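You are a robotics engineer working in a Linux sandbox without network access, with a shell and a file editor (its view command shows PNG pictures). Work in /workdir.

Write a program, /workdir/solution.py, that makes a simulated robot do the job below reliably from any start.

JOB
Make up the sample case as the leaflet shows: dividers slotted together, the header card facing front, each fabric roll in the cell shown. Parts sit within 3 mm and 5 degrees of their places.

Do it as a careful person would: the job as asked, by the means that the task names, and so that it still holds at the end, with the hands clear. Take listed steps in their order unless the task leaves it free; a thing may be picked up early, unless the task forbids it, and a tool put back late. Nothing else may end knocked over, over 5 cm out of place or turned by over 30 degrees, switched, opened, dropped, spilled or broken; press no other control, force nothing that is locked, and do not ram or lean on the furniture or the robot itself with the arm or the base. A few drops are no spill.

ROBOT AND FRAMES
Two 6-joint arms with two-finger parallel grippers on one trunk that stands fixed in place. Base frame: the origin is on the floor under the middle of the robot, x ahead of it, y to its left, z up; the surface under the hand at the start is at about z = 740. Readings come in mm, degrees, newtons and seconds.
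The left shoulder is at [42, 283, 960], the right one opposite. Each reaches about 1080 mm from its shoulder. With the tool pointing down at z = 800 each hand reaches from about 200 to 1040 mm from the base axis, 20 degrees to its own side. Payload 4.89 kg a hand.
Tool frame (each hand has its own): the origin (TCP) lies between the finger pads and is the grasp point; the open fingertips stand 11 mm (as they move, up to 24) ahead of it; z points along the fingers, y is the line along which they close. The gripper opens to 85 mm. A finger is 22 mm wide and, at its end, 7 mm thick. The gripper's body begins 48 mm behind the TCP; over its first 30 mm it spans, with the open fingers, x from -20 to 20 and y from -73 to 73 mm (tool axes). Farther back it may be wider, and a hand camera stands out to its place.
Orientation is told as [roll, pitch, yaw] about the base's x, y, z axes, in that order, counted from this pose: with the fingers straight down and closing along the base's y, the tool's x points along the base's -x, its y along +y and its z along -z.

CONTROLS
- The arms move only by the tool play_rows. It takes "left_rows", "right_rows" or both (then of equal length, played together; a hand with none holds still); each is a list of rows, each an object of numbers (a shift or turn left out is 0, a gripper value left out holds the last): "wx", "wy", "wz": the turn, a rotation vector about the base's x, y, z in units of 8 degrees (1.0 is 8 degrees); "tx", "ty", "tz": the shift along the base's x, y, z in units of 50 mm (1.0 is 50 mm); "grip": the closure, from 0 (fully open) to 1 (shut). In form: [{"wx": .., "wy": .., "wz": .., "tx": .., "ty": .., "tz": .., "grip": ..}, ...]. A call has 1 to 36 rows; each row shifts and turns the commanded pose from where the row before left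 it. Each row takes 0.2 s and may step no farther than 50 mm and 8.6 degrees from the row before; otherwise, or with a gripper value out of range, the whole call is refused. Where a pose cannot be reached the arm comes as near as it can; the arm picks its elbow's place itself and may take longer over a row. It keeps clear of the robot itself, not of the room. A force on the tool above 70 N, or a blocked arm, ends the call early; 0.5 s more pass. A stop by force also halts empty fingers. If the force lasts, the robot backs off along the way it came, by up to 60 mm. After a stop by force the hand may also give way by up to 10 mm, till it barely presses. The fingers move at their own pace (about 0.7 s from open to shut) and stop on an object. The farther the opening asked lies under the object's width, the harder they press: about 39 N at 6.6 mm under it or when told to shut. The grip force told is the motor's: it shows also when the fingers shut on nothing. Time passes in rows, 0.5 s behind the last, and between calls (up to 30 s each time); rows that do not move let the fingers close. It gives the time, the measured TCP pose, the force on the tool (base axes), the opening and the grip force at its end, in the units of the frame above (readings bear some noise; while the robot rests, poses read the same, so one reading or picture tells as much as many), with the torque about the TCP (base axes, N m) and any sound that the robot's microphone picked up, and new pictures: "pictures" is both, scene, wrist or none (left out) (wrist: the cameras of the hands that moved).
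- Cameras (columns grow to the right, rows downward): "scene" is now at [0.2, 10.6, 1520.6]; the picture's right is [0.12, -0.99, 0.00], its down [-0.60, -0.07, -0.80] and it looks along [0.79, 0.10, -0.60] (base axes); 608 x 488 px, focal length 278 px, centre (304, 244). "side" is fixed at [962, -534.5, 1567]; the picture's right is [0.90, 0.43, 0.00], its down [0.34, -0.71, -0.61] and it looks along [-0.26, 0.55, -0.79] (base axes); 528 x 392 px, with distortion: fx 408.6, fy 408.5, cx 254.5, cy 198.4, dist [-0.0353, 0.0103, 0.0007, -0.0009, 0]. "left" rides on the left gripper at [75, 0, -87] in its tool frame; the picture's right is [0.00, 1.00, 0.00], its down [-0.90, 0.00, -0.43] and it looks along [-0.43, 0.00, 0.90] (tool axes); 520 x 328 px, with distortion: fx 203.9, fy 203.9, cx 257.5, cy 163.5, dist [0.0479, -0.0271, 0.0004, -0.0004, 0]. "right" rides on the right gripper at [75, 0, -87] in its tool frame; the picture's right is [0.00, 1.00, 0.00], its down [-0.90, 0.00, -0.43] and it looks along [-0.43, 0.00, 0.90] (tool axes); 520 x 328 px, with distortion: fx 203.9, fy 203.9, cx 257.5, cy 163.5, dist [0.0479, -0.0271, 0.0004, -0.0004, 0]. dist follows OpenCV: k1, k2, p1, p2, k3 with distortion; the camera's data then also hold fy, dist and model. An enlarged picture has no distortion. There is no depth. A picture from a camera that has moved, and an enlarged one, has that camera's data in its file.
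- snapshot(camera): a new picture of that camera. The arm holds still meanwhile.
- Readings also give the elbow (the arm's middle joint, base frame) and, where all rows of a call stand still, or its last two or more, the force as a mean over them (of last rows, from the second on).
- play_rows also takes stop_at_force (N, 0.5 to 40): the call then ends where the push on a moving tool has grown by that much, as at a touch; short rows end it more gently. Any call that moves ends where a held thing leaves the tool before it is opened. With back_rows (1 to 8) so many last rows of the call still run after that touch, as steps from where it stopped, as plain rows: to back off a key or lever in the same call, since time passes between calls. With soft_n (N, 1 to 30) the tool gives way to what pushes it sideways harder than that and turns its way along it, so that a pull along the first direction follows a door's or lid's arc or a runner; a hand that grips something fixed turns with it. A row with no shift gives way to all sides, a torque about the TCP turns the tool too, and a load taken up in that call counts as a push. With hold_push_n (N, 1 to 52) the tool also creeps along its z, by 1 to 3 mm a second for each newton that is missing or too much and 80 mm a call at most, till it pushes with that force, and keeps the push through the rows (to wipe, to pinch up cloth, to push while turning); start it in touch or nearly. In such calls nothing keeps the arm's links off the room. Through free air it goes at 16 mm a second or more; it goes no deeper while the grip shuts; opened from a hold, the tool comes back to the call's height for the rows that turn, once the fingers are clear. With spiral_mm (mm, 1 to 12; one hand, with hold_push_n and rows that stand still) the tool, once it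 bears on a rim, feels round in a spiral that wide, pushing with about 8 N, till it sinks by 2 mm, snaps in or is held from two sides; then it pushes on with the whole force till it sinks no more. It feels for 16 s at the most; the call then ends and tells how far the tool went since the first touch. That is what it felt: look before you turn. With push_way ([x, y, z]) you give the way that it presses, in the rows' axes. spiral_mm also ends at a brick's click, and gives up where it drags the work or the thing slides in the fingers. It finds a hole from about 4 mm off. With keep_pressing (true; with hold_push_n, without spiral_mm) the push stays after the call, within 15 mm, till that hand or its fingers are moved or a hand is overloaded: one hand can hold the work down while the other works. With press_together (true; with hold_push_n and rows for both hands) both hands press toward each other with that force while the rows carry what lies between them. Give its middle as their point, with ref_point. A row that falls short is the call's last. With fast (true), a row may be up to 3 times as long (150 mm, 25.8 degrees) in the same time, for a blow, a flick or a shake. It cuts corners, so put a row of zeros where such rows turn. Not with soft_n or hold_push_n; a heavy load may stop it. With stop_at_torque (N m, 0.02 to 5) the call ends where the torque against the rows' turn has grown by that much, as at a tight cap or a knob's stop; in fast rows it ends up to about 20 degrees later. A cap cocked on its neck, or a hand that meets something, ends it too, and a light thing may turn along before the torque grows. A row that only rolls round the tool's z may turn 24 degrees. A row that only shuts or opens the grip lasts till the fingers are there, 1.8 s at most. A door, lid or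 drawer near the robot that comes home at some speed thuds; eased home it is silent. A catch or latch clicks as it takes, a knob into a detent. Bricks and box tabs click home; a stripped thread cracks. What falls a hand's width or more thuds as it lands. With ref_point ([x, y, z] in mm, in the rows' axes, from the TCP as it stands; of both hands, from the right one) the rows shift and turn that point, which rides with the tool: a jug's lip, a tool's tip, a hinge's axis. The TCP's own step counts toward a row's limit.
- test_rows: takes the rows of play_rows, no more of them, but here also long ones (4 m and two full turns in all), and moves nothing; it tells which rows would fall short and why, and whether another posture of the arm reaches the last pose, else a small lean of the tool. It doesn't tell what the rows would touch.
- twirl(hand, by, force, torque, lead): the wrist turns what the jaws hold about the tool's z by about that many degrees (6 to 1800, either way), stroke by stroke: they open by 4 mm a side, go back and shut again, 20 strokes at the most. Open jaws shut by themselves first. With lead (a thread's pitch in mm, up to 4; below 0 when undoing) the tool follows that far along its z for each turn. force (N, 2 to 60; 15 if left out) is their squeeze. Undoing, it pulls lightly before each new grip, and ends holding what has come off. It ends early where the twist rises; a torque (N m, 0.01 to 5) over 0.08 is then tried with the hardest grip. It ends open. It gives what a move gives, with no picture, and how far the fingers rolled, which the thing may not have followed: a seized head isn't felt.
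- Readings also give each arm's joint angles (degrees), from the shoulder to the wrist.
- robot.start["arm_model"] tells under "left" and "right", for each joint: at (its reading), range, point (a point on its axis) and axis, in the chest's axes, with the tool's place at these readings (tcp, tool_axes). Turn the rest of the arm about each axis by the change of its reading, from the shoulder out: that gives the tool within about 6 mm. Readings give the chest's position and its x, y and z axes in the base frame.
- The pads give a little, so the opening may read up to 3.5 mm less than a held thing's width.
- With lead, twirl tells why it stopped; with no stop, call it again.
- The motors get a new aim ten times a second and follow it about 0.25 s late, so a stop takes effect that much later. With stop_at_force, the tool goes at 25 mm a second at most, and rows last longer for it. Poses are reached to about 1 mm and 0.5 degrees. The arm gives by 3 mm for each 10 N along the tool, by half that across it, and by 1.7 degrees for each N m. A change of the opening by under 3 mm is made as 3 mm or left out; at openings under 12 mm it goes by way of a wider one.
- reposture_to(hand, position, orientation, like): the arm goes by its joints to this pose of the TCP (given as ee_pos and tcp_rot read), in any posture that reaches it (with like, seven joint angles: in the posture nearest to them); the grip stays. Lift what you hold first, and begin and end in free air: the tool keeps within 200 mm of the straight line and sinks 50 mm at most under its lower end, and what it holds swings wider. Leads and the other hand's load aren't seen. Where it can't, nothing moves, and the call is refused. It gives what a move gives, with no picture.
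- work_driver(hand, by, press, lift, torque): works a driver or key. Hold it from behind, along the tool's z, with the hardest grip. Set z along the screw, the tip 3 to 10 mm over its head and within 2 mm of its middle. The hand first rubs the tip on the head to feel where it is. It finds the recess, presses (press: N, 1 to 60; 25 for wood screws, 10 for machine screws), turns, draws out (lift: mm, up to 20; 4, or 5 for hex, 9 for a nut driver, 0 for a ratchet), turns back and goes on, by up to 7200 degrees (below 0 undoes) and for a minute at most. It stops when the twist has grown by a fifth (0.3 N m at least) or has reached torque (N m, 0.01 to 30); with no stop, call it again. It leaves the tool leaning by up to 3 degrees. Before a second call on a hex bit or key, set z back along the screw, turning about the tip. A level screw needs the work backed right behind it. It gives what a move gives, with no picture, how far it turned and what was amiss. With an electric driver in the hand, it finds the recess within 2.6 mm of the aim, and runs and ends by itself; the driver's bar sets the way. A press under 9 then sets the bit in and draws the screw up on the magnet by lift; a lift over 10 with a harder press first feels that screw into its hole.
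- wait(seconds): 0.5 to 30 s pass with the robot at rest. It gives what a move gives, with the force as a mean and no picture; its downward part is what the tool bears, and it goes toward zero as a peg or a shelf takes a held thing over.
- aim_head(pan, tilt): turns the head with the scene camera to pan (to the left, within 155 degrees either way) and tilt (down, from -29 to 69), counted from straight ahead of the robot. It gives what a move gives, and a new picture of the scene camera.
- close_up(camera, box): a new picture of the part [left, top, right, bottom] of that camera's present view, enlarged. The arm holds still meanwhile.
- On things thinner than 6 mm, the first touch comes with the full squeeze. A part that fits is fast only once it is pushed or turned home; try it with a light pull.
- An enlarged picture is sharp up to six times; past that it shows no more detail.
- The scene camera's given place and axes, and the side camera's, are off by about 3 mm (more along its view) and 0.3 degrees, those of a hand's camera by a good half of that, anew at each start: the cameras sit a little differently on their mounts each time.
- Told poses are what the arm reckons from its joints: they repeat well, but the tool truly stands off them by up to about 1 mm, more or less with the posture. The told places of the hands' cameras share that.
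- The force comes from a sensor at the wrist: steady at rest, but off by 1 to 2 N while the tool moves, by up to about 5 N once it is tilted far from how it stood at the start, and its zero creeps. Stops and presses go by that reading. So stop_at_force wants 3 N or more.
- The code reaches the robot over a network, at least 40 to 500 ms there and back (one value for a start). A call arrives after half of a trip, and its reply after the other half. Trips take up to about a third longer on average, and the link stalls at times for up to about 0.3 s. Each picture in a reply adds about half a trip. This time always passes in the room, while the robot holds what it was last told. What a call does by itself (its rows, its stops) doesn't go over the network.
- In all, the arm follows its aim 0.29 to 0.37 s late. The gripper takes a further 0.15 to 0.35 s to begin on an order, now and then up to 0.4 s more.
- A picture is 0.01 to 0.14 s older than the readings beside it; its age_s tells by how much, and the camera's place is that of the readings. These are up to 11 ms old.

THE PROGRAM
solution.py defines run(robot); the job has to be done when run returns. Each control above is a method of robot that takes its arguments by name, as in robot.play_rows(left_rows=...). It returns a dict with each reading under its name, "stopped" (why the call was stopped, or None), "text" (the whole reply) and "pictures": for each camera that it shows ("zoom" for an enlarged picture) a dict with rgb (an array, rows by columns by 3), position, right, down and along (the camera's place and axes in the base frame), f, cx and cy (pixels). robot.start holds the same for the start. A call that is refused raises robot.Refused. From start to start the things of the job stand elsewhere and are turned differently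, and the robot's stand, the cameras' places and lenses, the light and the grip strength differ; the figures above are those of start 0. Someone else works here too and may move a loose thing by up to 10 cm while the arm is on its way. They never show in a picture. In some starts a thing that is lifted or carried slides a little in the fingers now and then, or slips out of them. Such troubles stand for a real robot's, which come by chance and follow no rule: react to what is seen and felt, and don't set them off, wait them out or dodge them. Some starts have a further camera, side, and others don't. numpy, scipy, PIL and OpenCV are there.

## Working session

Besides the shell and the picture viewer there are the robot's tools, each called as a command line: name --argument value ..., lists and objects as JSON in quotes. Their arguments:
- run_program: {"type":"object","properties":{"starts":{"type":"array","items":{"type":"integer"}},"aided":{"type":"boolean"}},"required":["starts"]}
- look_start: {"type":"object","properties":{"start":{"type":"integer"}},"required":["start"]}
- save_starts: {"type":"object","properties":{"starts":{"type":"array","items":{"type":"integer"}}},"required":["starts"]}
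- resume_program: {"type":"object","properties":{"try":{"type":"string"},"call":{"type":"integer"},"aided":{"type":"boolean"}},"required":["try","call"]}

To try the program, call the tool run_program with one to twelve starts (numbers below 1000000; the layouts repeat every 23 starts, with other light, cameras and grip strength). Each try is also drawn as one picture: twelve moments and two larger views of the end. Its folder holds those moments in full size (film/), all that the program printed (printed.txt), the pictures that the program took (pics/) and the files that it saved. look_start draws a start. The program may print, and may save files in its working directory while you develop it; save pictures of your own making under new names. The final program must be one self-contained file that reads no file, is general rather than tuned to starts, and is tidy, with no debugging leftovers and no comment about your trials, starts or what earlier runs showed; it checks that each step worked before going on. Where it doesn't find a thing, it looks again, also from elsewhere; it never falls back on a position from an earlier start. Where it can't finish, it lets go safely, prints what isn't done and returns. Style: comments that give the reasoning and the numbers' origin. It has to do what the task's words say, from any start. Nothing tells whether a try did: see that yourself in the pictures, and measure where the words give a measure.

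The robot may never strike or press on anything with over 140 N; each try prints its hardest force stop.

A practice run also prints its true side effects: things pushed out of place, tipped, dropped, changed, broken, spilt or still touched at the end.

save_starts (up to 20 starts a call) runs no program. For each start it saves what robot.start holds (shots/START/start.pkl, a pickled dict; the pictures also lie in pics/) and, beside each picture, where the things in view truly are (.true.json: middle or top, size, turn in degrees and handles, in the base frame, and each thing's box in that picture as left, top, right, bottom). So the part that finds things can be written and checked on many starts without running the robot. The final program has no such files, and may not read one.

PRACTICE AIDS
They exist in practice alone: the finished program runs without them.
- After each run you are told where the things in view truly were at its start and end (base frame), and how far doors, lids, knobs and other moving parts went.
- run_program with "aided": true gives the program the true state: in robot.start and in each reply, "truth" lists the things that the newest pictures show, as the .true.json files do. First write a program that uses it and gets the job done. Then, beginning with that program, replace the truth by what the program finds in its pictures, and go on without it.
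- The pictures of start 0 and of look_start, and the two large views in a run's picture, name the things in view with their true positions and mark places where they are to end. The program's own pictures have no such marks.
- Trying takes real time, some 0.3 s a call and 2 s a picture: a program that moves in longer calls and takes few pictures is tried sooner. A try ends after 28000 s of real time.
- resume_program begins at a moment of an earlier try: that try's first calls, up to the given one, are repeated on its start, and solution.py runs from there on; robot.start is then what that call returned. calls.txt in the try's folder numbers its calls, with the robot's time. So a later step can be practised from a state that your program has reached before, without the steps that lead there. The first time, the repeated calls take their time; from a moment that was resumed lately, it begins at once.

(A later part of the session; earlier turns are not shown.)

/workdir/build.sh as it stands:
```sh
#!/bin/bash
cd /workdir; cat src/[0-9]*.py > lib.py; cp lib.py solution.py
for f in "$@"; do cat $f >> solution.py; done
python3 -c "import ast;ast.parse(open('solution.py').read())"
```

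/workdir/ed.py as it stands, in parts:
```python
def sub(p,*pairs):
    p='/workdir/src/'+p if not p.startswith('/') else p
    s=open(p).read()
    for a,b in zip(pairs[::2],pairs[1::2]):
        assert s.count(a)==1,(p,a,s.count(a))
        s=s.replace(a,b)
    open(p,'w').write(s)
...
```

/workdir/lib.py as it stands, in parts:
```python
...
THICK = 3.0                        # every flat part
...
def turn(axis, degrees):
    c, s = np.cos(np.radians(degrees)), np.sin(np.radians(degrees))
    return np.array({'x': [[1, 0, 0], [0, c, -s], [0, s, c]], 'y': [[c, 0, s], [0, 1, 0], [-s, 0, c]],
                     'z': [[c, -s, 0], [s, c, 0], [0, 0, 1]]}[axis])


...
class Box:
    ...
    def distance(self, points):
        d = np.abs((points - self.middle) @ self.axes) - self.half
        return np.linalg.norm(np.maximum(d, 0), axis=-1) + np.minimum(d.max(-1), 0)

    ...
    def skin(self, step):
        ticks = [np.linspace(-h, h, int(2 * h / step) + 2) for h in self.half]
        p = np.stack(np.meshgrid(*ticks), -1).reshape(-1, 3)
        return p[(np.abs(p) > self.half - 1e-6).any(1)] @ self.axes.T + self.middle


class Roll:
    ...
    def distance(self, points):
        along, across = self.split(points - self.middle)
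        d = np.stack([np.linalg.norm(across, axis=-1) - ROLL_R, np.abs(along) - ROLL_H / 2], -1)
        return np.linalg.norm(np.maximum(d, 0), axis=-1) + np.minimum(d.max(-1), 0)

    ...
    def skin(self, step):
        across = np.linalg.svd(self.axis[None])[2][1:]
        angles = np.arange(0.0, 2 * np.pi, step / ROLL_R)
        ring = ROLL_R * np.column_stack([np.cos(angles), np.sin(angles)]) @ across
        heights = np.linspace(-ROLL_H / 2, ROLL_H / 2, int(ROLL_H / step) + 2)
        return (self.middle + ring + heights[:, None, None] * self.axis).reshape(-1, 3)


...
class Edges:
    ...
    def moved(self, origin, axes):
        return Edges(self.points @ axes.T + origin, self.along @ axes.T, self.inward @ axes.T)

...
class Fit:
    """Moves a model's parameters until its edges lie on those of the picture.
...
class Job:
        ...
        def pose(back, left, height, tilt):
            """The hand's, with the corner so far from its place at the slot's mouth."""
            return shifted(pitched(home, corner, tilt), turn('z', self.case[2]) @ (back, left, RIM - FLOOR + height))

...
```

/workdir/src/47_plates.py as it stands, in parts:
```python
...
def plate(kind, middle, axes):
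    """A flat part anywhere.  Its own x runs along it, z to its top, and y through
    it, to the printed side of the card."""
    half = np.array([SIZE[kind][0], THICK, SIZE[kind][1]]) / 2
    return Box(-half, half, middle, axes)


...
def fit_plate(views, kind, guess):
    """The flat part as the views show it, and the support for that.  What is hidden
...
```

```bash
cd /workdir && sed -n 400,800p src/70_job.py
```

```text
                if arm.pose[2] - home[2] < min(depth - 6, PART_DEPTH - 2):
                    say(kind, 'inserted', (arm.pose - home)[:3] @ turn('z', home[5]), arm.force)
                    return
                # One that jams this far in has turned in the fingers: the block sets it level again.
                if arm.pose[2] - home[2] < depth - 14:
                    say(kind, 'BLOCKED deep', (arm.pose - home)[:3] @ turn('z', home[5]))
                    break
            # The torque tells which end is caught.  The steps away from it are
            # smaller than the play in the slot, and are halved on turning back.
            if arm.force[2] - force[2] < 4:
                arm.play([shifted(arm.aim, -1.8 * UP)])
            force, torque = arm.force - force, arm.torque - torque
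            caught = 1000 * torque @ np.cross(along, UP) - (SIZE[kind][1] + 8) * force @ along
            say(kind, 'BLOCKED', (arm.pose - home)[:3] @ turn('z', home[5]), force @ turn('z', home[5]), torque @ turn('z', home[5]), caught / max(force[2], 0.1))
            step = -np.sign(caught) * (1.2 if step * caught <= 0 else max(abs(step) / 2, 0.5))
            nudge += step
        arm.move(shifted(arm.aim, (home[2] + depth + 20 - arm.aim[2]) * UP), step=12.0)
        raise Trouble(f'the {kind} part does not go in')

    def lower_card(self, home):
        """The card's slot has no flare and only 1 mm of play at each end, so the
        card goes in by its left corner first.  The lip behind the slot leads that
        corner in, and the slot's end then leads the other."""
        arm, corner = self.left, placed(self.case, (CARD_X, SIZE['card'][0] / 2, FLOOR))

        def pose(back, left, height, tilt):
            """The hand's, with the corner so far from its place at the slot's mouth."""
            return shifted(pitched(home, corner, tilt), turn('z', self.case[2]) @ (back, left, RIM - FLOOR + height))

        arm.move(pose(-3.0, -3.5, 20.0, 6.0))
        # A card that has slid down in the fingers gets there that much sooner.
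        left = arm.feel(-15 * UP)
        slid = 0.0 if left < 1.5 else left + 5
        for margin in (3.5, 5.5, 7.5):
            arm.move(pose(-3.0, -margin, slid + 5, 6.0), step=12.0)
            arm.settle(arm.aim)
            arm.move(pose(2.5, -margin, slid + 5, 6.0), step=2.0)
            rest = [arm.feel(-9 * UP, 4.0, 2.0)]
            if rest[-1] < 2:
                arm.move(pose(1.0, margin - 1.5, slid - 4, 6.0), step=2.0)
                say('card at end', (arm.pose - arm.aim), arm.force, arm.torque)
                rest.append(arm.feel_to(pose(0.0, margin - 1.5, slid - 9, 0.0), 5.0, 2.0))
            if rest[-1] < 2:
                say('card upright', (arm.pose - arm.aim), arm.force, arm.torque)
                arm.feel_to(shifted(home, turn('z', self.case[2]) @ (0.0, margin - 3.0, -1.0)), 14.0, 3.0)
                if arm.pose[2] - home[2] < PART_DEPTH - 2:
                    say('card inserted', (arm.pose - home)[:3] @ turn('z', home[5]), (arm.pose - home)[3:], arm.force, rest)
                    return
            say('card BLOCKED', rest, (arm.pose - home)[:3] @ turn('z', home[5]), arm.force, arm.torque)
            arm.move(np.array([*arm.aim[:2], pose(0.0, 0.0, slid + 5, 6.0)[2], *arm.aim[3:]]), step=12.0)
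        arm.move(shifted(arm.aim, 25 * UP), step=12.0)
        raise Trouble('the card does not go in')

    def seat_part(self, seat):
        """Carries the held part to the case, sees how it hangs, and slots it in."""
        arm, (kind, x, y, turned) = self.left, seat
        length, height = SIZE[kind]
        # Held a little to one side, the part's end shows against the mat.
        shown = placed(self.case, (x, y, RIM + 26 + height)) - 15 * way(self.case[2] + turned)
        hover = part_grip(kind, shown, self.case[2] + turned)
        self.travel(arm, hover)
        self.see_case(arm)
        shown, yaw = shown + (arm.pose - hover)[:3], arm.pose[5]
        view = arm.look(shown - (length / 2 - 20) * way(yaw), 42)
        view.blockers = []
        keep(f'held{len(self.fitted)}', view, arm, top=shown)
        real, real_yaw = held_part(view, kind, shown, yaw)
        say('held', kind, (real - shown) @ turn('z', yaw), real_yaw - yaw)
        home = part_grip(kind, placed(self.case, (x, y, FLOOR + height)), self.case[2] + turned + yaw - real_yaw)
        if kind == 'card':
            return self.lower_card(shifted(home, shown - real))
        self.lower_part(kind, shifted(home, shown - real), RIM - FLOOR, [0.0] * 6 + [0.8, -0.8])

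    def rack_part(self, slot):
        """Puts the held part back into the block."""
        self.travel(self.left, shifted(self.slot_grip(slot), 45 * UP))
        self.see_block(slot)
        self.lower_part(RACKED[slot][0], self.slot_grip(slot), BLOCK_TOP - SLOT_FLOOR,
                        (0.0, 0.8, -0.8, 1.6, -1.6, 2.4, -2.4))
        self.left.open(22.0)

    def fit_part(self, seat, slot):
        arm = self.left
        # The block is drawn in by its nearest part, and pushed back by its last.
        pull, nearest = block_pull(self.block, self.racked), min(self.racked)
        if not self.take_part(nearest if pull else slot):
            # It has slipped from the fingers before, perhaps into its place.
            self.racked.remove(slot)
            return self.press_home(seat)
        if pull:
            self.slide_block(pull + 5)
            if nearest != slot:
                return arm.open(22.0)
        elif len(self.racked) == 1 and self.pulled > 10:
            self.slide_block(-self.pulled)
        self.racked.remove(slot)
        self.lifted.add(slot)
        try:
            arm.move(shifted(arm.aim, 25 * UP), step=12.0)
            self.seat_part(seat)
        except Trouble:
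            if arm.held:
                self.rack_part(slot)
            raise
        arm.open(22.0)
        self.press_home(seat)

    def part_heights(self, seat):
        """How far each end of a part in the case stands too high.  That shows from aside."""
        arm, (kind, x, y, turned) = self.left, seat
        aside = (0, -80 * np.sign(y), 0) if y else (-80, 0, 0)
        top = placed(self.case, np.add((x, y, FLOOR + SIZE[kind][1] + 55), aside))
        self.travel(arm, part_grip(kind, top, self.case[2] + turned))
        view = self.see_case(arm)
        view.blockers = arm.outline() + [seat_box(self.case, s) for s in self.fitted if s[0] == 'card' != kind]
        edges = seat_edges(seat)
        share = (edges.points - (x, y, 0)) @ way(turned) / SIZE[kind][0] + 0.5

        def model(heights):
            raised = edges.points + np.outer(heights[0] + share * (heights[1] - heights[0]), UP)
            return Edges(raised, edges.along, edges.inward).at(self.case)

        # The card's slot keeps it level, and one of its edges may be lost against the leaflet.
        levels, enough = np.arange(0.0, 41.0, 8.0), 0.45 if kind == 'card' else 0.7
        raised = zip(levels, levels) if kind == 'card' else itertools.product(levels, levels)
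        keep(f'seated{len(self.fitted)}', view, arm, case=self.case)
        for guesses in ([(0.0, 0.0), (7.0, 7.0)], raised):
            fit = max((Fit(view, model, guess, (6.0, 6.0), (3.0, 1.5, 1.0)) for guess in guesses),
                      key=lambda fit: fit.support - 0.003 * np.abs(fit.value).max())
            say('seated', kind, fit.value, fit.support, fit.seen.sum(), fit.error)
            if fit.support > enough:
                return fit.value
        return None

    def press_home(self, seat):
        """Sees that a part sits on the case's floor, and presses it down if not."""
        kind, x, y, turned = seat
        self.fitted.append(seat)
        for attempt in range(4):
            heights = self.part_heights(seat)
            if heights is not None and heights.max() < TOLERANCE:
                return
            if heights is None or attempt == 3:
                break
            along = 0.3 * SIZE[kind][0] * np.clip((heights[1] - heights[0]) / 2, -1, 1) * way(turned)
            top = placed(self.case, along + (x, y, FLOOR + SIZE[kind][1]))
            # Leaning fingers touch with a corner, 8 mm from their middle.
            lean = CARD_TILT if kind == 'card' else 0.0
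            grip = tip_pose(top + 8 * abs(np.sin(np.radians(lean))) * UP, self.case[2] + turned, lean, 0.0)
            above = shifted(grip, (heights.max() + 12) * UP)
            arm = self.left if reaches('left', above, 3.0) else self.right
            self.travel(arm, above, gap=0.0)
            arm.feel(-(heights.max() + 18) * UP, 12.0 + 4 * attempt, 3.0)
            say('PRESSED', kind, heights, arm.pose[2] - grip[2], arm.force, arm.gap)
            # The touch measures the height too, and is not misled by a part's lean.
            if abs(heights[1] - heights[0]) < 2 and abs(arm.pose[2] - grip[2]) < TOLERANCE:
                return arm.move(shifted(arm.aim, 40 * UP))
        self.fitted.remove(seat)
        raise Trouble(f'the {kind} part is not in its place')

    # ------------------------------------------------------------ the rolls

    def plan_roll(self, cell):
        """The room that the hand has, the arm, its grip on the roll, and its yaw
        against the case's in the cell.  The lean must be the same in both places."""
        things, home, best = self.things(cell), self.home(cell), (-99.0,)
        if any(roll.distance(home.skin(8.0)).min() < -4 for other, roll in self.rolls.items() if other != cell):
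            return best
        for arm, lean in itertools.product((self.right, self.left), LEANS):
            ends = [roll_grip(home.top, self.case[2] + yaw, lean) for yaw in CELL_YAWS]
            ends = [pose for pose in ends if reaches(arm.side, shifted(pose, (ROLL_H + 8) * UP), 0.0)]
            there, end = roomiest(arm.side, ends, RELEASE_GAP, things, 4.0)
            if there > best[0]:
                here, grip = roomiest(arm.side, free_grips(arm.side, self.rolls[cell], lean), PICK_GAP, things)
                if min(here, there) > best[0] + 0.5:
                    best = (min(here, there), arm, grip, end[5] - self.case[2])
            if best[0] >= 4:
                break
        return best

    def take_roll(self, cell, arm, grip):
        expected = self.rolls[cell]
        self.travel(arm, drawn_in(arm.side, shifted(grip, 45 * UP)), gap=PICK_GAP)
        view = arm.look(expected.middle + 10 * UP, 60, self.things(cell))
        keep(f'pick{cell}', view, arm, top=expected.top, axis=expected.axis)
        if expected.tilt or expected.top[2] > FLOOR + ROLL_H:
            roll, support = fit_roll(view, expected, 4.0, 5.0, (6.0, 4.0, 2.5, 1.5, 1.0))
        else:
            roll, support = fit_roll(view, spot_rolls(view, expected.top, 24, expected.top[2] - ROLL_H)[0][0])
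        shift = roll.middle - expected.middle
        same = np.linalg.norm(shift) < 12 if expected.tilt else looks_like(view, roll, self.colours[cell])
        say('roll', cell, arm.side, grip[3:], 'fit', shift, support)
        if support < 0.55 or not same:
            raise Trouble('a roll is not where it was')
        # Round a fallen roll the hand may have little room, so it feels all of its way.
        arm.move(shifted(grip, shift + (45 if expected.tilt else 22) * UP))
        if arm.feel_to(shifted(grip, shift)) > 4:
            raise Trouble('the fingers met the top of a roll')
        arm.close(roll, 2 * ROLL_R, PICK_GAP)
        # The other rolls were seen in the same picture as this one, and share its error.
        self.rolls = {other: Roll(roll.middle + shift * (1, 1, 0), roll.axis)
                      for other, roll in self.rolls.items() if other != cell}
        arm.move(shifted(arm.aim, 20 * UP), step=12.0)

    def set_down(self, arm, cell, near, lean, room=None):
        """Puts the held roll on a free spot of the table, in reach of the right hand.
        `room` tells how far spots are from what has to stay free."""
        spots, things = Plan(near, 300.0, 16.0).at(TABLE + ROLL_R).reshape(-1, 3), self.things()
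        free = np.min([thing.distance(spots) for thing in things], 0) - ROLL_R
        free = np.minimum(free, room(spots[:, :2]) if room else free)
        good = (free > 35) & (spots[:, 0] > self.edge + 60) & (np.abs(spots[:, 1]) < 380) & (slack('right', spots) > 0)
        for spot in sorted(spots[good], key=lambda spot: np.linalg.norm(spot - near))[:200:2]:
            roll = Roll.standing(spot)
            if lean == CROSSWISE:                  # it must lie so that it can then be stood up
                roll = Roll(spot, way(heading(spot - SHOULDER['right']) + 35))
                if roomiest('right', free_grips('right', roll, 45.0), PICK_GAP, things)[0] < 7:
                    continue
            spare, grip = roomiest(arm.side, free_grips(arm.side, roll, lean), PICK_GAP + 8, things)
            if spare > 6:
                self.travel(arm, shifted(grip, 22 * UP))
                arm.feel(-30 * UP)
                arm.open(PICK_GAP + 8)
                self.rolls[cell] = roll
                return arm.move(shifted(arm.aim, 45 * UP), step=20.0)
        raise Trouble('there is no room to set a roll down')

    def set_aside(self, cell, room=None, least=1.5):
        """Puts a roll somewhere else, if the fingers have at `least` this room round it."""
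        roll, things = self.rolls[cell], self.things(cell)
        for leans in (ALL_LEANS, (CROSSWISE,) if roll.tilt else ()):
            ways = [(*roomiest(arm.side, free_grips(arm.side, roll, lean), PICK_GAP, things), arm, lean)
                    for arm, lean in itertools.product((self.right, self.left), leans)]
            spare, grip, arm, lean = max(ways, key=lambda way: min(way[0], 6.0), default=(-99.0,) * 4)
            if spare > least:
                say('ASIDE', cell, spare, arm.side, grip, lean)
                self.take_roll(cell, arm, grip)
                self.set_down(arm, cell, roll.middle, lean, room)
                return True
        return False

    def seat_roll(self, cell, arm, lean, turned):
        """Carries the held roll to its cell, sees how it hangs, and lowers it in."""
        for _ in range(3):
            shown = self.home(cell).top + (ROLL_H + 18) * UP
            hover = roll_grip(shown, self.case[2] + turned, lean)
            self.travel(arm, hover)
            shown = Roll(shown + (arm.pose - hover)[:3] - ROLL_H / 2 * UP)
            view = arm.look(shown.middle - 3 * UP, 52)
            keep(f'rheld{cell}', view, arm, top=shown.top)
            held, support = fit_roll(view, shown, 5.0, 5.0, (6.0, 4.0, 2.5, 1.5, 1.0))
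            say('held', (held.middle - shown.middle) @ turn('z', hover[5]), held.tilt, support)
            if support < 0.55:
                raise Trouble('the held roll does not show')
            self.see_case(arm, [held])
            # The roll can only have tilted about the line along which the fingers close.
            tilt = np.degrees(np.arcsin(held.axis @ way(hover[5])))
            lean = -arm.pose[4] + tilt if abs(tilt) > 1.5 else lean
            home = tool_pose(self.home(cell).middle, self.case[2] + turned, lean)
            home = shifted(home, -tool_axes(home) @ ((held.middle - arm.pose[:3]) @ tool_axes(arm.pose)))
            ready = shifted(home, (RIM + 4 - FLOOR) * UP)
            arm.move(shifted(home, (ROLL_H + 8) * UP), ready, step=15.0)
            arm.settle(ready)
            if arm.feel(-12 * UP, 5.0, 2.0) < 2:
                arm.feel((home[2] - 1 - arm.aim[2]) * UP, 5.0, 3.0)
            say('inserted', arm.pose - home, arm.force)
            if arm.pose[2] - home[2] < 10:
                return
        raise Trouble('a roll does not go into its cell')

    def check_roll(self, view, arm, cell):
        """Takes a cell off the list of those done unless its roll stands in its middle."""
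        view.blockers = arm.outline() + self.things(cell)
        roll, support = fit_roll(view, self.home(cell))
        off = (roll.middle - self.home(cell).middle)[:2]
        say('set', cell, off @ turn('z', self.case[2])[:2, :2], support, tint_distance(roll_colour(view, roll), self.colours[cell]))
        if support < 0.55 or not looks_like(view, roll, self.colours[cell]):
            self.filled.remove(cell)
            raise Trouble('a roll is not in its cell')
        if np.linalg.norm(off) > TOLERANCE:
            say('OFF', cell)
            self.filled.remove(cell)
            self.rolls[cell] = Roll.standing(roll.middle, FLOOR)

    def fill_cell(self, cell, arm, grip, turned):
        origin = self.rolls[cell].middle
        self.take_roll(cell, arm, grip)
        try:
            self.seat_roll(cell, arm, -grip[4], turned)
        except Trouble:
            if arm.held:
                self.set_down(arm, cell, origin, -grip[4])
            raise
        arm.open(RELEASE_GAP)
        self.filled.append(cell)
        arm.move(shifted(arm.aim, 50 * UP), step=20.0)
        self.check_roll(self.see_case(arm), arm, cell)

    def next_roll(self):
        """Deals with the first roll round which the fingers have room; those that have
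        fallen come first.  At a pinch the fingers may brush a neighbour."""
        order = sorted(self.rolls, key=lambda cell: (not self.rolls[cell].tilt and self.rolls[cell].top[2] < FLOOR + ROLL_H,
                                                     FILL_ORDER.index(cell)))
        for least, cell in itertools.product((1.5, -2.5), order):
            if self.rolls[cell].tilt:
                if self.set_aside(cell, least=least):
                    return
                continue
            room, *plan = self.plan_roll(cell)
            say('plan', cell, room)
            if room > least:
                return self.fill_cell(cell, *plan)
        if self.case_is_workable():
            raise Trouble('there is no room for the fingers round a roll')
        self.drag_case()

    # ------------------------------------------------------------ the whole

    def step(self):
        """Does the next thing that is due.  Gives whether the job is done."""
        if self.scene_shift is None:
            self.first_look()
        elif not self.filled and not self.case_is_workable():
            self.drag_case()
        elif not self.left.calibrated:
            self.calibrate(self.left)
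        elif len(self.fitted) < len(SEATS):
            self.fit_part(SEATS[len(self.fitted)], TAKEN_FROM[len(self.fitted)])
        elif not self.right.calibrated:
            self.calibrate(self.right)
        elif self.rolls:
            self.next_roll()
        else:
            self.over_case(self.right)
            view = self.see_case(self.right)
            keep('final', view, self.right, case=self.case)
            for cell in list(self.filled):
                self.check_roll(view, self.right, cell)
            return not self.rolls
        return False

    def do(self):
        """Step by step; after a trouble everything is looked at again.  Without
        troubles the job takes 19 steps."""
        for steps in range(60):
            try:
                if self.troubles or not steps:
                    self.let_go(self.left)
                    self.let_go(self.right)
                    self.survey()
                if self.step():
                    return
                self.troubles = 0
            except (Trouble, self.robot.Refused) as trouble:
                say('TROUBLE', trouble)
                self.troubles += 1
                if self.troubles > 3:
                    raise
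        raise Trouble('it takes too many tries')

    def undone(self):
        parts = [PART_NAMES[seat[0]] for seat in SEATS if seat not in self.fitted]
        cells = [f'row {cell // 3 + 1} column {cell % 3 + 1}' for cell in range(len(CELLS)) if cell not in self.filled]
        return ', '.join(parts + [f'the roll for {cell}' for cell in cells]) or 'the last check'


def run(robot):
    job = Job(robot)
    try:
        job.do()
        print('The case is made up.')
    except (Trouble, robot.Refused) as trouble:
        print(f'Stopped, as {trouble}.  Not done: {job.undone()}.')
    for arm in (job.left, job.right):
        try:
            job.let_go(arm)
            job.park(arm)
        except (Trouble, robot.Refused) as trouble:
            print(f'The {arm.side} hand is not parked, as {trouble}.')
    summary(job)
```

```bash
cd /workdir && cat src/30_case.py src/35_block.py src/47_plates.py; cat x_dbg.py x_pdrop.py x_pshots.py x_check.py t_plate.py
```

```text
# ---------------------------------------------------------------- the case

def case_edges():
    """The edges of the rim's and the lip's upper faces."""
    line, e = Edges.line, Edges()
    front, half = -CASE_X, MOUTH / 2
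    e += line((front, 3 - CASE_Y, RIM), (front, CASE_Y - 3, RIM), (1, 0, 0))
    e += line((SLOT_FRONT, 3 - SLOT_Y, RIM), (SLOT_FRONT, SLOT_Y - 3, RIM), (-1, 0, 0))
    e += line((CASE_X, 3 - CASE_Y, LIP), (CASE_X, CASE_Y - 3, LIP), (-1, 0, 0))
    for side in (1, -1):
        e += line((front + 3, side * CASE_Y, RIM), (SLOT_FRONT - 3, side * CASE_Y, RIM), (0, -side, 0))
        stops = (INNER_BACK + half,) + LONG_X + (INNER_FRONT - half,)
        for a, b in zip(stops, stops[1:]):
            e += line((a - half - 2, side * INNER_Y, RIM), (b + half + 2, side * INNER_Y, RIM), (0, side, 0))
        wall = INNER_BACK if side > 0 else INNER_FRONT
        stops = (INNER_Y + half,) + CROSS_Y + (-INNER_Y - half,)
        for a, b in zip(stops, stops[1:]):
            e += line((wall, a - half - 2, RIM), (wall, b + half + 2, RIM), (side, 0, 0))
        for k, flank in itertools.product((0, 1), (1, -1)):
            x, y = LONG_X[k] + flank * half, CROSS_Y[k] + flank * half
            e += line((x, side * (INNER_Y + 1), RIM), (x, side * (INNER_Y + 4), RIM), (flank, 0, 0), 1.5)
            e += line((wall + side, y, RIM), (wall + 4 * side, y, RIM), (0, flank, 0), 1.5)
    return e


CASE_EDGES = case_edges()
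ALL_ROUND = np.arange(-180.0, 180.0, 3.0)


def woodiness(rgb):
    """Whether a colour is a brown: clearly more red than green than blue."""
    r, g, b = np.moveaxis(np.log(rgb + 10), -1, 0)
    return (r - b > 0.3) & (r - g > 0.1) & (g > b)


def case_boxes(pose):
    return [Box.at(pose, (-CASE_X, -CASE_Y, TABLE), (CASE_X, CASE_Y, RIM)),
            Box.at(pose, (SLOT_BACK, -CASE_Y, TABLE), (CASE_X, CASE_Y, LIP))]


def case_walls(pose):
    """Like case_boxes, but hollow."""
    spans = [((-CASE_X, -CASE_Y), (INNER_FRONT, CASE_Y)), ((INNER_BACK, -CASE_Y), (CASE_X, CASE_Y)),
             ((-CASE_X, -CASE_Y), (CASE_X, -INNER_Y)), ((-CASE_X, INNER_Y), (CASE_X, CASE_Y))]
    return ([Box.at(pose, (*low, TABLE), (*high, RIM)) for low, high in spans] + case_boxes(pose)[1:]
            + [Box.at(pose, (-CASE_X, -CASE_Y, TABLE), (CASE_X, CASE_Y, FLOOR))])


def fit_case(view, guess, reaches=(4.0, 2.5, 1.5, 1.2), more=Edges(), height=2.0):
    """`more` are the edges of what is already in it, and `height` is how far the
    camera may be mistaken about its own height."""
    fit = Fit(view, (CASE_EDGES + more).at, np.append(guess[:3], 0.0), (20.0, 20.0, 10.0, height), reaches)
    rim = CASE_EDGES.at(fit.value)[fit.seen[:len(CASE_EDGES)]]
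    fit.wood = woodiness(view.colours(rim.points + 2 * rim.inward)).mean() if len(rim) else 0.0
    return fit


def find_case(view, middle, half, yaws=ALL_ROUND):
    """The best fit of the case near `middle`.  Its rim is nearly square, so the
    likeliest place is fitted in every quarter turn that `yaws` allows; the lip
    then tells them apart, as only one outline covers all the wood and no mat."""
    fits = [fit_case(view, pose) for pose in search(view, CASE_EDGES, np.array(middle[:2]), half, yaws)]
    best = max(fits, key=lambda fit: fit.good.sum() * fit.wood)
    rim_middle, fits = placed(best.value, (CELL_X[1], 0, 0)), [best]
    for yaw in best.value[2] + np.array([90.0, 180.0, -90.0]):
        if np.abs(wrap(yaw - yaws)).min() < 5:
            fits.append(fit_case(view, np.append((rim_middle - CELL_X[1] * way(yaw))[:2], wrap(yaw))))
    wood = np.where(woodiness(view.rgb), 1.0, -1.0)
    cover = np.array([wood[view.silhouette(case_boxes(fit.value))].sum() for fit in fits])
    # Two per cent of the outline weigh as much as a tenth of the edges.
    pixels = (2 * CASE_X / view.mm_per_pixel(rim_middle + RIM * UP)) ** 2
    return fits[int(np.argmax(5 * cover / pixels + [fit.support for fit in fits]))]


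# ---------------------------------------------------------------- the block

def top_edges(kind, x, z):
    """Both long edges of a flat part's top, which lies along y."""
    end = SIZE[kind][0] / 2 - 4
    # A long divider's top is cut by the slots for the cross dividers.
    runs = [(-end, -30), (-21, 21), (30, end)] if kind == 'long' else [(-end, end)]
    return sum((Edges.line((x + side * THICK / 2, a, z), (x + side * THICK / 2, b, z), (-side, 0, 0))
                for a, b in runs for side in (1, -1)), Edges())


def held_part(view, kind, top, yaw):
    """Where a flat part really is whose top's middle should be at `top`, seen
    edge on from beyond the fingers: that middle, and the part's yaw."""
    half, out = SIZE[kind][0] / 2, -way(yaw)
    # Its near end is where the bright strip of its top stops.
    along = half + np.arange(-14.0, 14.0, 0.1)
    strip = top + along[:, None, None] * out + np.outer((-0.7, 0.0, 0.7), np.cross(UP, out))
    drop = -ndimage.gaussian_filter1d(view.colours(strip)[..., 0].mean(1), 4.0, order=1, mode='nearest')
    end, eye = along[np.argmax(drop)], (view.eye - top) @ out
    # If the camera stands beyond that end, the strip runs on down to the part's foot.
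    end -= max(eye - end, 0.0) * SIZE[kind][1] / (view.eye[2] - top[2])
    top = top + (end - half) * out
    edges = top_edges(kind, 0.0, 0.0)
    edges = edges[edges.points[:, 1] > 24]
    fit = Fit(view, lambda v: edges.moved(top + v[0] * way(yaw + 90), turn('z', yaw + 90 + v[1])),
              (0.0, 0.0), (1.5, 0.3), (2.0, 1.0))
    if drop.max() < 1.5 or fit.support < 0.5:
        raise Trouble(f'the held {kind} part does not show')
    return top + fit.value[0] * way(yaw + 90), yaw + fit.value[1]


def racked_top(slot):
    """Where the middle of a part's top lies in the block's frame."""
    kind, x = RACKED[slot]
    return np.array([x + (CARD_LEAN if kind == 'card' else 0.0), 0.0, SLOT_FLOOR + SIZE[kind][1]])


def block_edges(slots):
    """The tops of the parts that are still in the block, and the block's own."""
    e = sum((top_edges(RACKED[slot][0], *racked_top(slot)[[0, 2]]) for slot in slots), Edges())
    for side in (1, -1):
        e += Edges.line((side * BLOCK_X, 3 - BLOCK_Y, BLOCK_TOP), (side * BLOCK_X, BLOCK_Y - 3, BLOCK_TOP),
                        (-side, 0, 0))
        e += Edges.line((3 - BLOCK_X, side * BLOCK_Y, BLOCK_TOP), (BLOCK_X - 3, side * BLOCK_Y, BLOCK_TOP),
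                        (0, -side, 0))
    return e


def racked_box(pose, slot):
    top, half = racked_top(slot), SIZE[RACKED[slot][0]][0] / 2
    return Box.at(pose, (top[0] - THICK / 2, -half, SLOT_FLOOR), (RACKED[slot][1] + THICK / 2, half, top[2]))


def block_boxes(pose, slots):
    return ([Box.at(pose, (-BLOCK_X, -BLOCK_Y, TABLE), (BLOCK_X, BLOCK_Y, BLOCK_TOP))]
            + [racked_box(pose, slot) for slot in slots])


def find_block(view, slots, middle, half, yaws):
    """The best fit of the block near `middle`.  The rows of parts also match one slot
    along, or slid lengthwise.  Their tops settle that: from end to end they are far
    brighter than the mat, and those of the long dividers are brown and the others
    white, unless the light drives them all into white."""
    edges, fits = block_edges(slots), []
    tops = np.array([racked_top(slot) + np.outer(np.linspace(-1, 1, 30), (0, SIZE[kind][0] / 2 - 3, 0))
                     for slot, (kind, _) in enumerate(RACKED)])
    brown, filled = np.array([[kind == 'long', slot in slots] for slot, (kind, _) in enumerate(RACKED)]).T[..., None]
    for pose in search(view, edges, np.array(middle[:2]), half, yaws, step=1.5, count=6):
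        hidden = np.any([racked_box(pose, slot).hides(view.eye, edges.at(pose).points + 2 * UP, 0.0)
                         for slot in slots] + [np.zeros(len(edges), bool)], 0)
        fit = Fit(view, edges[~hidden].at, pose, (10.0, 10.0, 5.0), (3.0, 2.0))
        points = placed(fit.value, tops)
        rgb, seen = view.colours(points), view.shows(points) & filled
        right = ((woodiness(rgb) == brown) | (rgb[..., 0] > 245)) & (view.balanced(rgb)[..., 0] > 1.5 * GREY)
        fit.agree = 1 - (seen & ~right).sum() / (seen.sum() + 30)
        fits.append(fit)
    return max(fits, key=lambda fit: fit.good.sum() * fit.agree ** 2)


def part_shows(view, block, slot):
    """Whether a flat part stands in this slot: its ends overhang the block, and
    so show bright against the mat.  The card may lean by 12 mm either way."""
    kind, x = RACKED[slot]
    half, play = SIZE[kind][0] / 2, 12.0 if kind == 'card' else 2.0
    across, along = np.meshgrid(np.arange(-play, play + 0.1, 0.5), np.arange(3.0 - half, half - 2), indexing='ij')
    points = placed(block, np.dstack([x + across, along, 0 * along + racked_top(slot)[2]]))
    behind = view.silhouette([Box.at(block, (-BLOCK_X - 9, -BLOCK_Y - 3, TABLE), (BLOCK_X + 9, BLOCK_Y + 3, BLOCK_TOP))])
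    seen = view.shows(points) & (view.pixels(view.project(points), behind.astype(np.float32)) == 0)
    beside = [view.colours(points + side * 4.0 * way(block[2]))[..., 0] for side in (1, -1)]
    brighter = view.colours(points)[..., 0] > 1.3 * np.minimum(*beside)
    return ((brighter & seen).sum(1) / np.maximum(seen.sum(1), 6)).max() > 0.7


# ---------------------------------------------------------------- a flat part that has fallen

def plate(kind, middle, axes):
    """A flat part anywhere.  Its own x runs along it, z to its top, and y through
    it, to the printed side of the card."""
    half = np.array([SIZE[kind][0], THICK, SIZE[kind][1]]) / 2
    return Box(-half, half, middle, axes)


def plate_edges(part, eye):
    """The edges of a flat part that show from `eye`, in its own frame.  Its corners are round."""
    (x, y, z), eye, e = part.half, (eye - part.middle) @ part.axes, Edges()
    for side, face in itertools.product((1, -1), (1, -1)):
        if face * eye[1] > y or side * eye[2] > z:
            e += Edges.line((6 - x, face * y, side * z), (x - 6, face * y, side * z), (0, 0, -side), 8.0)
        if face * eye[1] > y or side * eye[0] > x:
            e += Edges.line((side * x, face * y, 6 - z), (side * x, face * y, z - 6), (-side, 0, 0), 5.0)
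    return e


def straight_edges(view):
    """The lines of sight to both ends of each straight edge, over 25 mm long, in an enlarged picture."""
    ends = cv2.createLineSegmentDetector().detect(view.rgb.mean(-1).astype(np.uint8))[0].reshape(-1, 2, 2)
    rays = np.dstack([(ends - view.centre) / view.f, np.ones(ends.shape[:2])]) @ view.axes
    return rays[np.linalg.norm(rays[:, 0] - rays[:, 1], axis=1) * (view.eye[2] - RIM) > 25]


def lines_in_space(views):
    """The middles and directions of the edges near the table that show in two views:
    there the planes of sight through both pictures of the edge meet."""
    lines = []
    for (a, edges_a), (b, rays_b) in itertools.combinations([(view, straight_edges(view)) for view in views], 2):
        normals = unit(np.cross(rays_b[:, 0], rays_b[:, 1]))
        for rays in edges_a:
            normal = unit(np.cross(*rays))
            along = np.cross(normal, normals)
            ends = np.hstack([a.eye + ((normals @ (b.eye - a.eye))[:, None] / (normals @ rays.T))[..., None] * rays,
                              b.eye + (normal @ (a.eye - b.eye) / (rays_b @ normal))[..., None] * rays_b])
            s = (ends * unit(along)[:, None]).sum(-1)
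            whole = np.ptp(s, axis=1)
            shared = np.abs(s[:, 1] - s[:, 0]) + np.abs(s[:, 3] - s[:, 2]) - whole
            good = ((np.linalg.norm(along, axis=1) > 0.15) & (shared > 0.4 * whole) & (whole < 170)
                    & (np.abs(ends[..., 2] - TABLE - 72).max(1) < 76))
            lines += zip(ends[good].mean(1), unit(along[good]))
    return lines


def plate_guesses(views, kind):
    """Poses of a flat part, the likeliest first: each straight edge is tried as one
    of its long ones, slid along and turned round it."""
    x, z = np.array(SIZE[kind]) / 2
    corners = [(-x, 0, -z), (x, 0, -z), (x, 0, z), (-x, 0, z)]
    outline = sum((Edges.line(corners[k - 1], corners[k], UP, (x + z) / 9) for k in range(4)), Edges())
    maps = [cv2.GaussianBlur(np.dstack(edge_ways(view.rgb, ~view.silhouette(view.blockers))), (0, 0), 1.0)
            for view in views]
    rolls, slides, guesses = np.arange(0.0, 2 * np.pi, 3.5 / z), np.arange(-48.0, 49.0, 4.0), []
    for middle, along in lines_in_space(views):
        level = unit(np.cross(UP, along))
        ups = np.outer(np.cos(rolls), level) + np.outer(np.sin(rolls), np.cross(along, level))
        ups = ups[middle[2] + 2 * z * ups[:, 2] > TABLE - 4]
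        axes = np.stack([0 * ups + along, np.cross(ups, along), ups], 1)
        middles = middle + z * ups[:, None] + slides[:, None] * along
        points, score = middles[:, :, None] + (outline.points @ axes)[:, None], 0.0
        for view, ways in zip(views, maps):
            px = view.project(points)
            step = view.project(points[:, :1] + (outline.along @ axes)[:, None]) - px[:, :1]
            angle = 2 * np.arctan2(step[..., 1], step[..., 0])
            score = score - (view.pixels(px, ways) * np.stack([np.cos(angle), np.sin(angle)], -1)).sum((-1, -2))
        i, j = np.unravel_index(score.argmax(), score.shape)
        guesses.append((score.max(), plate(kind, middles[i, j], axes[i].T)))
    return [guess for _, guess in sorted(guesses, key=lambda guess: -guess[0])]


def fit_plate(views, kind, guess):
    """The flat part as the views show it, and the support for that.  What is hidden
    of it, or has the wrong colour, counts against it."""
    edges = [plate_edges(guess, view.eye) for view in views]

    def part(value):
        spin = Rotation.from_rotvec(value[3:6], degrees=True).as_matrix()
        return plate(kind, guess.middle + value[:3], spin @ guess.axes)

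    def model(value):
        moved = part(value)
        return [e.moved(moved.middle + shift @ view.axes[:2], moved.axes)
                for e, view, shift in zip(edges, views, value[6:].reshape(-1, 2))]

    # Each view may be a little off, as the tool stands off its told pose.
    spread = np.array([8.0] * 6 + [0.4] * 2 * len(views))
    fit = Fit(views, model, 0 * spread, spread, (5.0, 3.0, 2.0, 1.5), colour_step)
    found = part(fit.value)
    face = found.middle + 0.8 * (found.skin(10.0) - found.middle)
    rgb = np.vstack([view.balanced(view.colours(face)[view.shows(face)]) for view in views])
    wrong = (woodiness(rgb) != (kind == 'long')).sum() / (len(rgb) + 1)
    say('  plate', found.middle, fit.support, fit.seen.mean(), wrong, fit.value[6:])
    return found, fit.good.sum() / (fit.seen.sum() + 0.25 * (~fit.seen).sum()) - max(wrong - 0.5, 0)


def right_way_up(views, kind, part):
    """Of the poses that give a flat part this outline, the one in which its marks show
    best: the slots of a divider, or the coloured stripe along the top of the card."""
    if kind == 'card':
        marks, blank = [(x, 0, 52) for x in range(-48, 49, 12)], [(x, 0, 0) for x in range(-48, 49, 12)]
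    else:
        x, z = (CROSS_Y[0], 1) if kind == 'long' else (LONG_X[0] - CELL_X[1], -1)
        marks, blank = ([(side * (x + past), 0, z * k) for side in (1, -1) for k in range(5, 16, 2)] for past in (0, 7))

    def contrast(axes):
        found = []
        for view in views:
            facing = unit(view.eye - part.middle) @ axes[:, 1]
            a, b = (part.middle + np.add(p, (0, np.sign(facing) * THICK / 2, 0)) @ axes.T for p in (marks, blank))
            if (facing if kind == 'card' else abs(facing)) > 0.15:
                unlike = np.abs(np.log((view.colours(a) + 20) / (view.colours(b) + 20))).max(-1)
                found += list(unlike[view.shows(a) & view.shows(b)])
        # Marks that are hidden are likelier than marks that fail to show, and most falls leave the top up.
        return (sum(found) + 0.6) / (len(found) + 3) + 0.02 * axes[2, 2]

    spins = itertools.product((0, 180), (0, 90, 180, 270) if kind == 'card' else (0,))
    turned = [part.axes @ turn('x', over) @ turn('y', about) for over, about in spins]
    say('marks', [round(contrast(axes), 2) for axes in turned])
    return fit_plate(views, kind, plate(kind, part.middle, max(turned, key=contrast)))[0]


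def find_plate(views, kind, others, under):
    """The flat part of this kind that is none of the `others`, and the support for it.
    `under` are the things that it may lie flat on."""
    guesses = []
    for guess in plate_guesses(views, kind):
        if len(guesses) < 12 and all(other.distance(guess.skin(20.0)).mean() > 3 for other in others + guesses):
            guesses.append(guess)
    for view in views:
        view.blockers = view.blockers + others + under
    part, support = max((fit_plate(views, kind, guess) for guess in guesses), key=lambda fit: fit[1], default=(None, 0.0))
    if support < 0.5:
        return None, support
    # An edge is easily taken for its neighbour, one thickness away.
    shifts = THICK * np.array([(0, 0, 0), (0, 1, 0), (0, -1, 0), (0, 0, 1.5), (0, 0, -1.5)]) @ part.axes.T
    part, support = max((fit_plate(views, kind, plate(kind, part.middle + shift, part.axes)) for shift in shifts),
                        key=lambda fit: fit[1])
    return right_way_up(views, kind, part), support


import pickle
np.set_printoptions(suppress=True, linewidth=200, precision=2)
LOG = []
def say(*a):
    line = ' '.join(str(np.round(x, 2) if isinstance(x, (float, np.floating)) else x) for x in a)
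    LOG.append(line)
    with open('log.txt', 'a') as f: f.write(line + '\n')
DATA = {}
def keep(name, view, arm, **more):
    while name in DATA: name += "'"
    DATA[name] = dict(view=view.__dict__ | dict(blockers=[(type(b).__name__, b.__dict__) for b in view.blockers], rgb=view.rgb.astype(np.uint8)), pose=arm.pose.copy(), gap=arm.gap, mount=arm.mount, **more)
    pickle.dump(DATA[name], open(name + '.pkl', 'wb'))
def summary(job):
    for l in LOG:
        if any(k in l for k in ('TROU', 'DROP', 'BLOCKED', 'PRESSED', 'OFF', 'ASIDE', 'INSPECT', 'SABOT')): print(l[:170].replace('\n', ' '))

class Counting:
    def __init__(self, robot, n=0): self.r, self.n, self.start, self.Refused = robot, n, robot.start, robot.Refused
    def __getattr__(self, name):
        f = getattr(self.r, name)
        def call(**k):
            self.n += 1
            return f(**k)
        return call
def plain(o):
    if isinstance(o, (Box, Roll)): return ('@' + type(o).__name__, o.__dict__)
    if isinstance(o, View): return ('@View', {k: plain(v) for k, v in o.__dict__.items()})
    if isinstance(o, Arm): return ('@Arm', {k: plain(v) for k, v in o.__dict__.items() if k != 'robot'})
    if isinstance(o, dict): return {k: plain(v) for k, v in o.items()}
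    if isinstance(o, list): return [plain(v) for v in o]
    return o
def unplain(o, robot):
    if isinstance(o, tuple) and len(o) == 2 and isinstance(o[0], str) and o[0][0] == '@':
        c = globals()[o[0][1:]]; x = c.__new__(c); x.__dict__.update(unplain(o[1], robot))
        if c is Arm: x.robot = robot
        return x
    if isinstance(o, dict): return {k: unplain(v, robot) for k, v in o.items()}
    if isinstance(o, list): return [unplain(v, robot) for v in o]
    return o
def saving(name):
    f = getattr(Job, name)
    def g(self):
        say('CALL', self.robot.n, name)
        if name == 'survey' or len(self.fitted) < 5:
            pickle.dump(plain({k: v for k, v in self.__dict__.items() if k != 'robot'}), open(f'state{self.robot.n}.sav', 'wb'))
        return f(self)
    setattr(Job, name, g)
saving('step'); saving('survey')
_run = run
def run(robot): _run(Counting(robot))
def resumed(robot, name, n):
    robot = Counting(robot, n)
    job = Job.__new__(Job); job.__dict__.update(unplain(pickle.load(open(f'/workdir/runs/{name}/state{n}.sav', 'rb')), robot)); job.robot = robot
    return job

# practice only: lets a flat part go during its carry, takes pictures and ends
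import random
RND = random.Random()
class Done(Exception): pass
_travel = Job.travel
WHICH = [None]
def _t(self, arm, goal, gap=None):
    if WHICH[0] is None: WHICH[0] = RND.choice(CHOICES)
    if arm.held == THICK and len(self.fitted) == WHICH[0] and arm.pose[1] > self.case[1] + 60 and not getattr(self, 'dropped', 0):
        self.dropped = 1
        play = arm.play
        def p(poses, gap=None, **o):
            first = next(i for i, q in enumerate(poses) if np.linalg.norm((q - arm.aim)[:2]) > 5)
            fuse = max(0, first + RND.randrange(-1, max(len(poses) - first - 2, 1)))
            rows = []
            for i, pose in enumerate(poses[:fuse + 4]):
                spin = Rotation.from_matrix(tool_axes(pose) @ tool_axes(arm.aim).T).as_rotvec(degrees=True)
                row = dict(zip(('tx', 'ty', 'tz', 'wx', 'wy', 'wz'), [*(pose - arm.aim)[:3] / 50, *spin / 8]))
                if i >= fuse: row['grip'] = 1 - 17 / 85
                rows.append({a: float(b) for a, b in row.items()}); arm.aim = pose
            reply = self.robot.play_rows(left_rows=rows); arm.read(reply)
            if reply['stopped']: arm.aim = arm.pose.copy()
            arm.read(self.robot.wait(seconds=0.8)); arm.held = 0.0
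            del arm.play; self.stop_at = arm.pose[:3].copy()
            say('SABOTAGE', WHICH[0], fuse - first, arm.pose)
            raise Trouble('let go')
        arm.play = p
    return _travel(self, arm, goal, gap)
Job.travel = _t
CHOICES = (0, 0, 1, 1, 3, 4, 2)
CHOICES = (0, 0, 1, 1, 3, 3, 4, 4, 2)
_fit = Job.fit_part
def _f(self, seat, slot):
    if not getattr(self, 'dropped', 0): return _fit(self, seat, slot)
    kind = seat[0]
    stop, origin = self.stop_at, placed(self.block, racked_top(slot))
    near = np.append((stop + min(0.5, 50 / np.linalg.norm((origin - stop)[:2])) * (origin - stop))[:2], 770.0)
    truth = self.robot.snapshot(camera='scene')['truth']
    truth = truth['things'] if isinstance(truth, dict) else truth
    name = dict(long='long divider', cross='cross divider', card='header card')[kind]
    ts = [t for t in truth if t['name'] == name]
    print(WHICH, [(t['centre'], t['yaw'], t['tilt']) for t in ts])
    more = dict(truth=ts, case=self.case, block=self.block, racked=self.racked, fitted=self.fitted, kind=kind, near=near, slot=slot)
    for k, turned in enumerate((-135.0, -45.0, 45.0, 135.0)):
        keep(f'side{k}', self.look_down(self.left, near, 170, 1000.0, (), turned), self.left, **more)
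    raise Done()
Job.fit_part = _f
_run2 = run
def run(robot):
    try: _run2(robot)
    except Done: summary(None)

_summary = summary
def summary(job):
    _summary(job)
    r = job.robot.snapshot(camera='scene')
    if 'truth' not in r: return
    T = r['truth']; T = T['things'] if isinstance(T, dict) else T
    c = next(t for t in T if t['name'] == 'sample case'); pose = (*c['centre'][:2], c['yaw'] + 90)
    ids, worst = [], {}
    for t in T:
        p = within(pose, t['centre'])
        if t['name'] == 'fabric roll':
            d = np.linalg.norm(CELLS + 782 * UP - p, axis=1); ids.append(int(d.argmin())); e = d.min(); say('TRUE', int(d.argmin()), (p - CELLS[d.argmin()])[:2])
        elif t['name'] in ('long divider', 'cross divider', 'header card'):
            e = min(np.linalg.norm(np.array([s[1], s[2], FLOOR + SIZE[s[0]][1] / 2]) - p) for s in SEATS)
        else: continue
        worst[t['name'][:5]] = max(worst.get(t['name'][:5], (0, 0)), (round(float(e), 1), t['tilt']))
    print('CHECK', ''.join(map(str, ids)), worst)
    say('CHECK', ''.join(map(str, ids)), worst)
from dv import *
import lib
import sys,time
def load(r):
    ds=[pickle.load(open(r+f'/side{k}.pkl','rb')) for k in range(4)]
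    return ds[0],[mkview(d) for d in ds]
def overlay(views,f,name):
    for k,v in enumerate(views):
        e=plate_edges(f,v.eye).moved(f.middle,f.axes); dump(v,f'v/{name}{k}.png',np.vstack([e.points[v.shows(e.points)],f.middle+np.outer(np.arange(0,20),f.axes[:,2])]),1.5)
V='-v' in sys.argv
if V: sys.argv.remove('-v')
lib.say=lambda *a: print(*[np.round(x,2) if isinstance(x,float) else x for x in a]) if V or a[0]=='marks' else None
if __name__=='__main__':
  for r in sorted(glob.glob('runs/02[78]_*')):
    if len(sys.argv)>1 and r.split('start')[1] not in sys.argv[1:]: continue
    d,views=load(r); kind=d['kind']
    things=[racked_box(d['block'],s) for s in d['racked'] if s!=d['slot']]+[seat_box(d['case'],s) for s in d['fitted']]+case_walls(d['case'])[:-1]
    t=time.time(); f,s=find_plate(views,kind,things,block_boxes(d['block'],[]))
    tr=min(d['truth'],key=lambda t:np.linalg.norm(f.middle-t['centre']))
    print(r,kind,round(time.time()-t,1),round(s,2),f.middle-tr['centre'],tr['tilt'],round(np.degrees(np.arccos(f.axes[2,2])),1),f.axes[:,2])
    overlay(views,f,'q')
    pickle.dump((f.middle,f.axes),open(r+'/found.pk','wb'))
```

```bash
cd /workdir && cat ed.py dv.py && cp -r src src_v2 && cat > /tmp/e1.py <<'EOF'
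from ed import *
sub('47_plates.py', '''        spin = Rotation.from_rotvec(value[3:6], degrees=True).as_matrix()
''', '''        spin = Rotation.from_rotvec(value[3:], degrees=True).as_matrix()
''', '''        return [e.moved(moved.middle + shift @ view.axes[:2], moved.axes)
                for e, view, shift in zip(edges, views, value[6:].reshape(-1, 2))]

    # Each view may be a little off, as the tool stands off its told pose.
    spread = np.array([8.0] * 6 + [0.4] * 2 * len(views))
    fit = Fit(views, model, 0 * spread, spread, (5.0, 3.0, 2.0, 1.5), colour_step)
''', '''        return [e.moved(moved.middle, moved.axes) for e in edges]

    fit = Fit(views, model, np.zeros(6), np.full(6, 8.0), (5.0, 3.0, 2.0, 1.5), colour_step)
''', "fit.seen.mean(), wrong, fit.value[6:])", "fit.seen.mean(), wrong)",
"other.distance(guess.skin(20.0)).mean() > 3 for other in others + guesses):", "other.distance(guess.skin(20.0)).mean() > 5 for other in others + guesses):",
'''    shifts = THICK * np.array([(0, 0, 0), (0, 1, 0), (0, -1, 0), (0, 0, 1.5), (0, 0, -1.5)]) @ part.axes.T
    part, support = max((fit_plate(views, kind, plate(kind, part.middle + shift, part.axes)) for shift in shifts),
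                        key=lambda fit: fit[1])
''', '''    shifts = THICK * np.array([(0, 0, 0), (0, 1, 0), (0, -1, 0), (0, 0, 1.5), (0, 0, -1.5)]) @ part.axes.T
    guesses = [plate(kind, part.middle + shift, part.axes @ turn('x', roll)) for shift in shifts for roll in (0, 5, -5)]
    part, support = max((fit_plate(views, kind, guess) for guess in guesses), key=lambda fit: fit[1])
''')
EOF
PYTHONPATH=. python /tmp/e1.py && ./build.sh && python t_plate.py 2>&1 | grep -v marks
```

```text
def sub(p,*pairs):
    p='/workdir/src/'+p if not p.startswith('/') else p
    s=open(p).read()
    for a,b in zip(pairs[::2],pairs[1::2]):
        assert s.count(a)==1,(p,a,s.count(a))
        s=s.replace(a,b)
    open(p,'w').write(s)
def cut(p,a,b,new):
    p='/workdir/src/'+p if not p.startswith('/') else p
    s=open(p).read(); i=s.index(a); j=s.index(b,i) if b else len(s)
    open(p,'w').write(s[:i]+new+s[j:])
from lib import *
import pickle,glob,os
from PIL import Image
np.set_printoptions(suppress=True,linewidth=200,precision=2)
def mkview(d):
    v=View.__new__(View); v.__dict__.update(d['view']); v.rgb=v.rgb.astype(np.float32); v.blockers=[mk(*b) for b in v.blockers]; return v
def mk(n,d):
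    c=dict(Box=Box,Roll=Roll)[n]; o=c.__new__(c); o.__dict__.update(d); return o
def loadrun(r):
    if os.path.exists(f'runs/{r}/data.pkl'): return pickle.load(open(f'runs/{r}/data.pkl','rb'))
    return {os.path.basename(f)[:-4]:pickle.load(open(f,'rb')) for f in sorted(glob.glob(f'runs/{r}/*.pkl'))}
def dump(v,f,pts=None,scale=1):
    im=cv2.resize(v.rgb.astype(np.uint8),None,fx=scale,fy=scale,interpolation=cv2.INTER_CUBIC)
    if pts is not None:
        for p in (v.project(pts)+0.5)*scale-0.5: cv2.circle(im,(int(round(p[0])),int(round(p[1]))),1,(0,255,255),-1)
    Image.fromarray(im).save(f)
import json
def loadpic(f):
    d=json.load(open(f.replace('.png','.json'))); d['rgb']=np.array(Image.open(f).convert('RGB')); return d
runs/027_start112 cross 6.6 0.85 [-1.31 -0.3   1.77] 90 89.8 [ 0.02 -1.    0.  ]
runs/027_start113 long 5.7 0.95 [-0.51  0.59  1.52] 90 89.4 [1.   0.07 0.01]
runs/027_start114 cross 6.3 0.94 [0.29 0.16 0.8 ] 28 28.4 [0.34 0.33 0.88]
runs/027_start115 cross 5.4 0.87 [-0.3  -0.87  1.51] 18 18.6 [-0.31 -0.08  0.95]
runs/027_start116 long 5.5 0.96 [ 0.04 -0.95  0.64] 11 11.2 [-0.01  0.19  0.98]
runs/027_start117 long 5.3 0.91 [-1.63  0.89  2.04] 96 96.5 [-0.99  0.13 -0.11]
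runs/027_start118 cross 5.5 0.92 [-0.01  0.16  1.12] 0 0.2 [-0.  0.  1.]
runs/027_start119 cross 5.0 0.93 [ 0.93 -0.37  1.62] 90 90.4 [-0.99 -0.12 -0.01]
runs/027_start120 card 11.1 0.97 [0.34 0.11 2.36] 90 89.8 [ 1.   -0.06  0.  ]
runs/027_start121 cross 5.1 0.91 [0.2  0.24 1.71] 90 88.6 [ 0.46 -0.89  0.02]
runs/027_start122 cross 5.1 0.91 [ 1.13 -0.35  1.33] 105 103.9 [-0.7   0.68 -0.24]
runs/027_start123 cross 5.0 0.9 [0.94 0.27 0.93] 0 0.2 [-0.  0.  1.]
```

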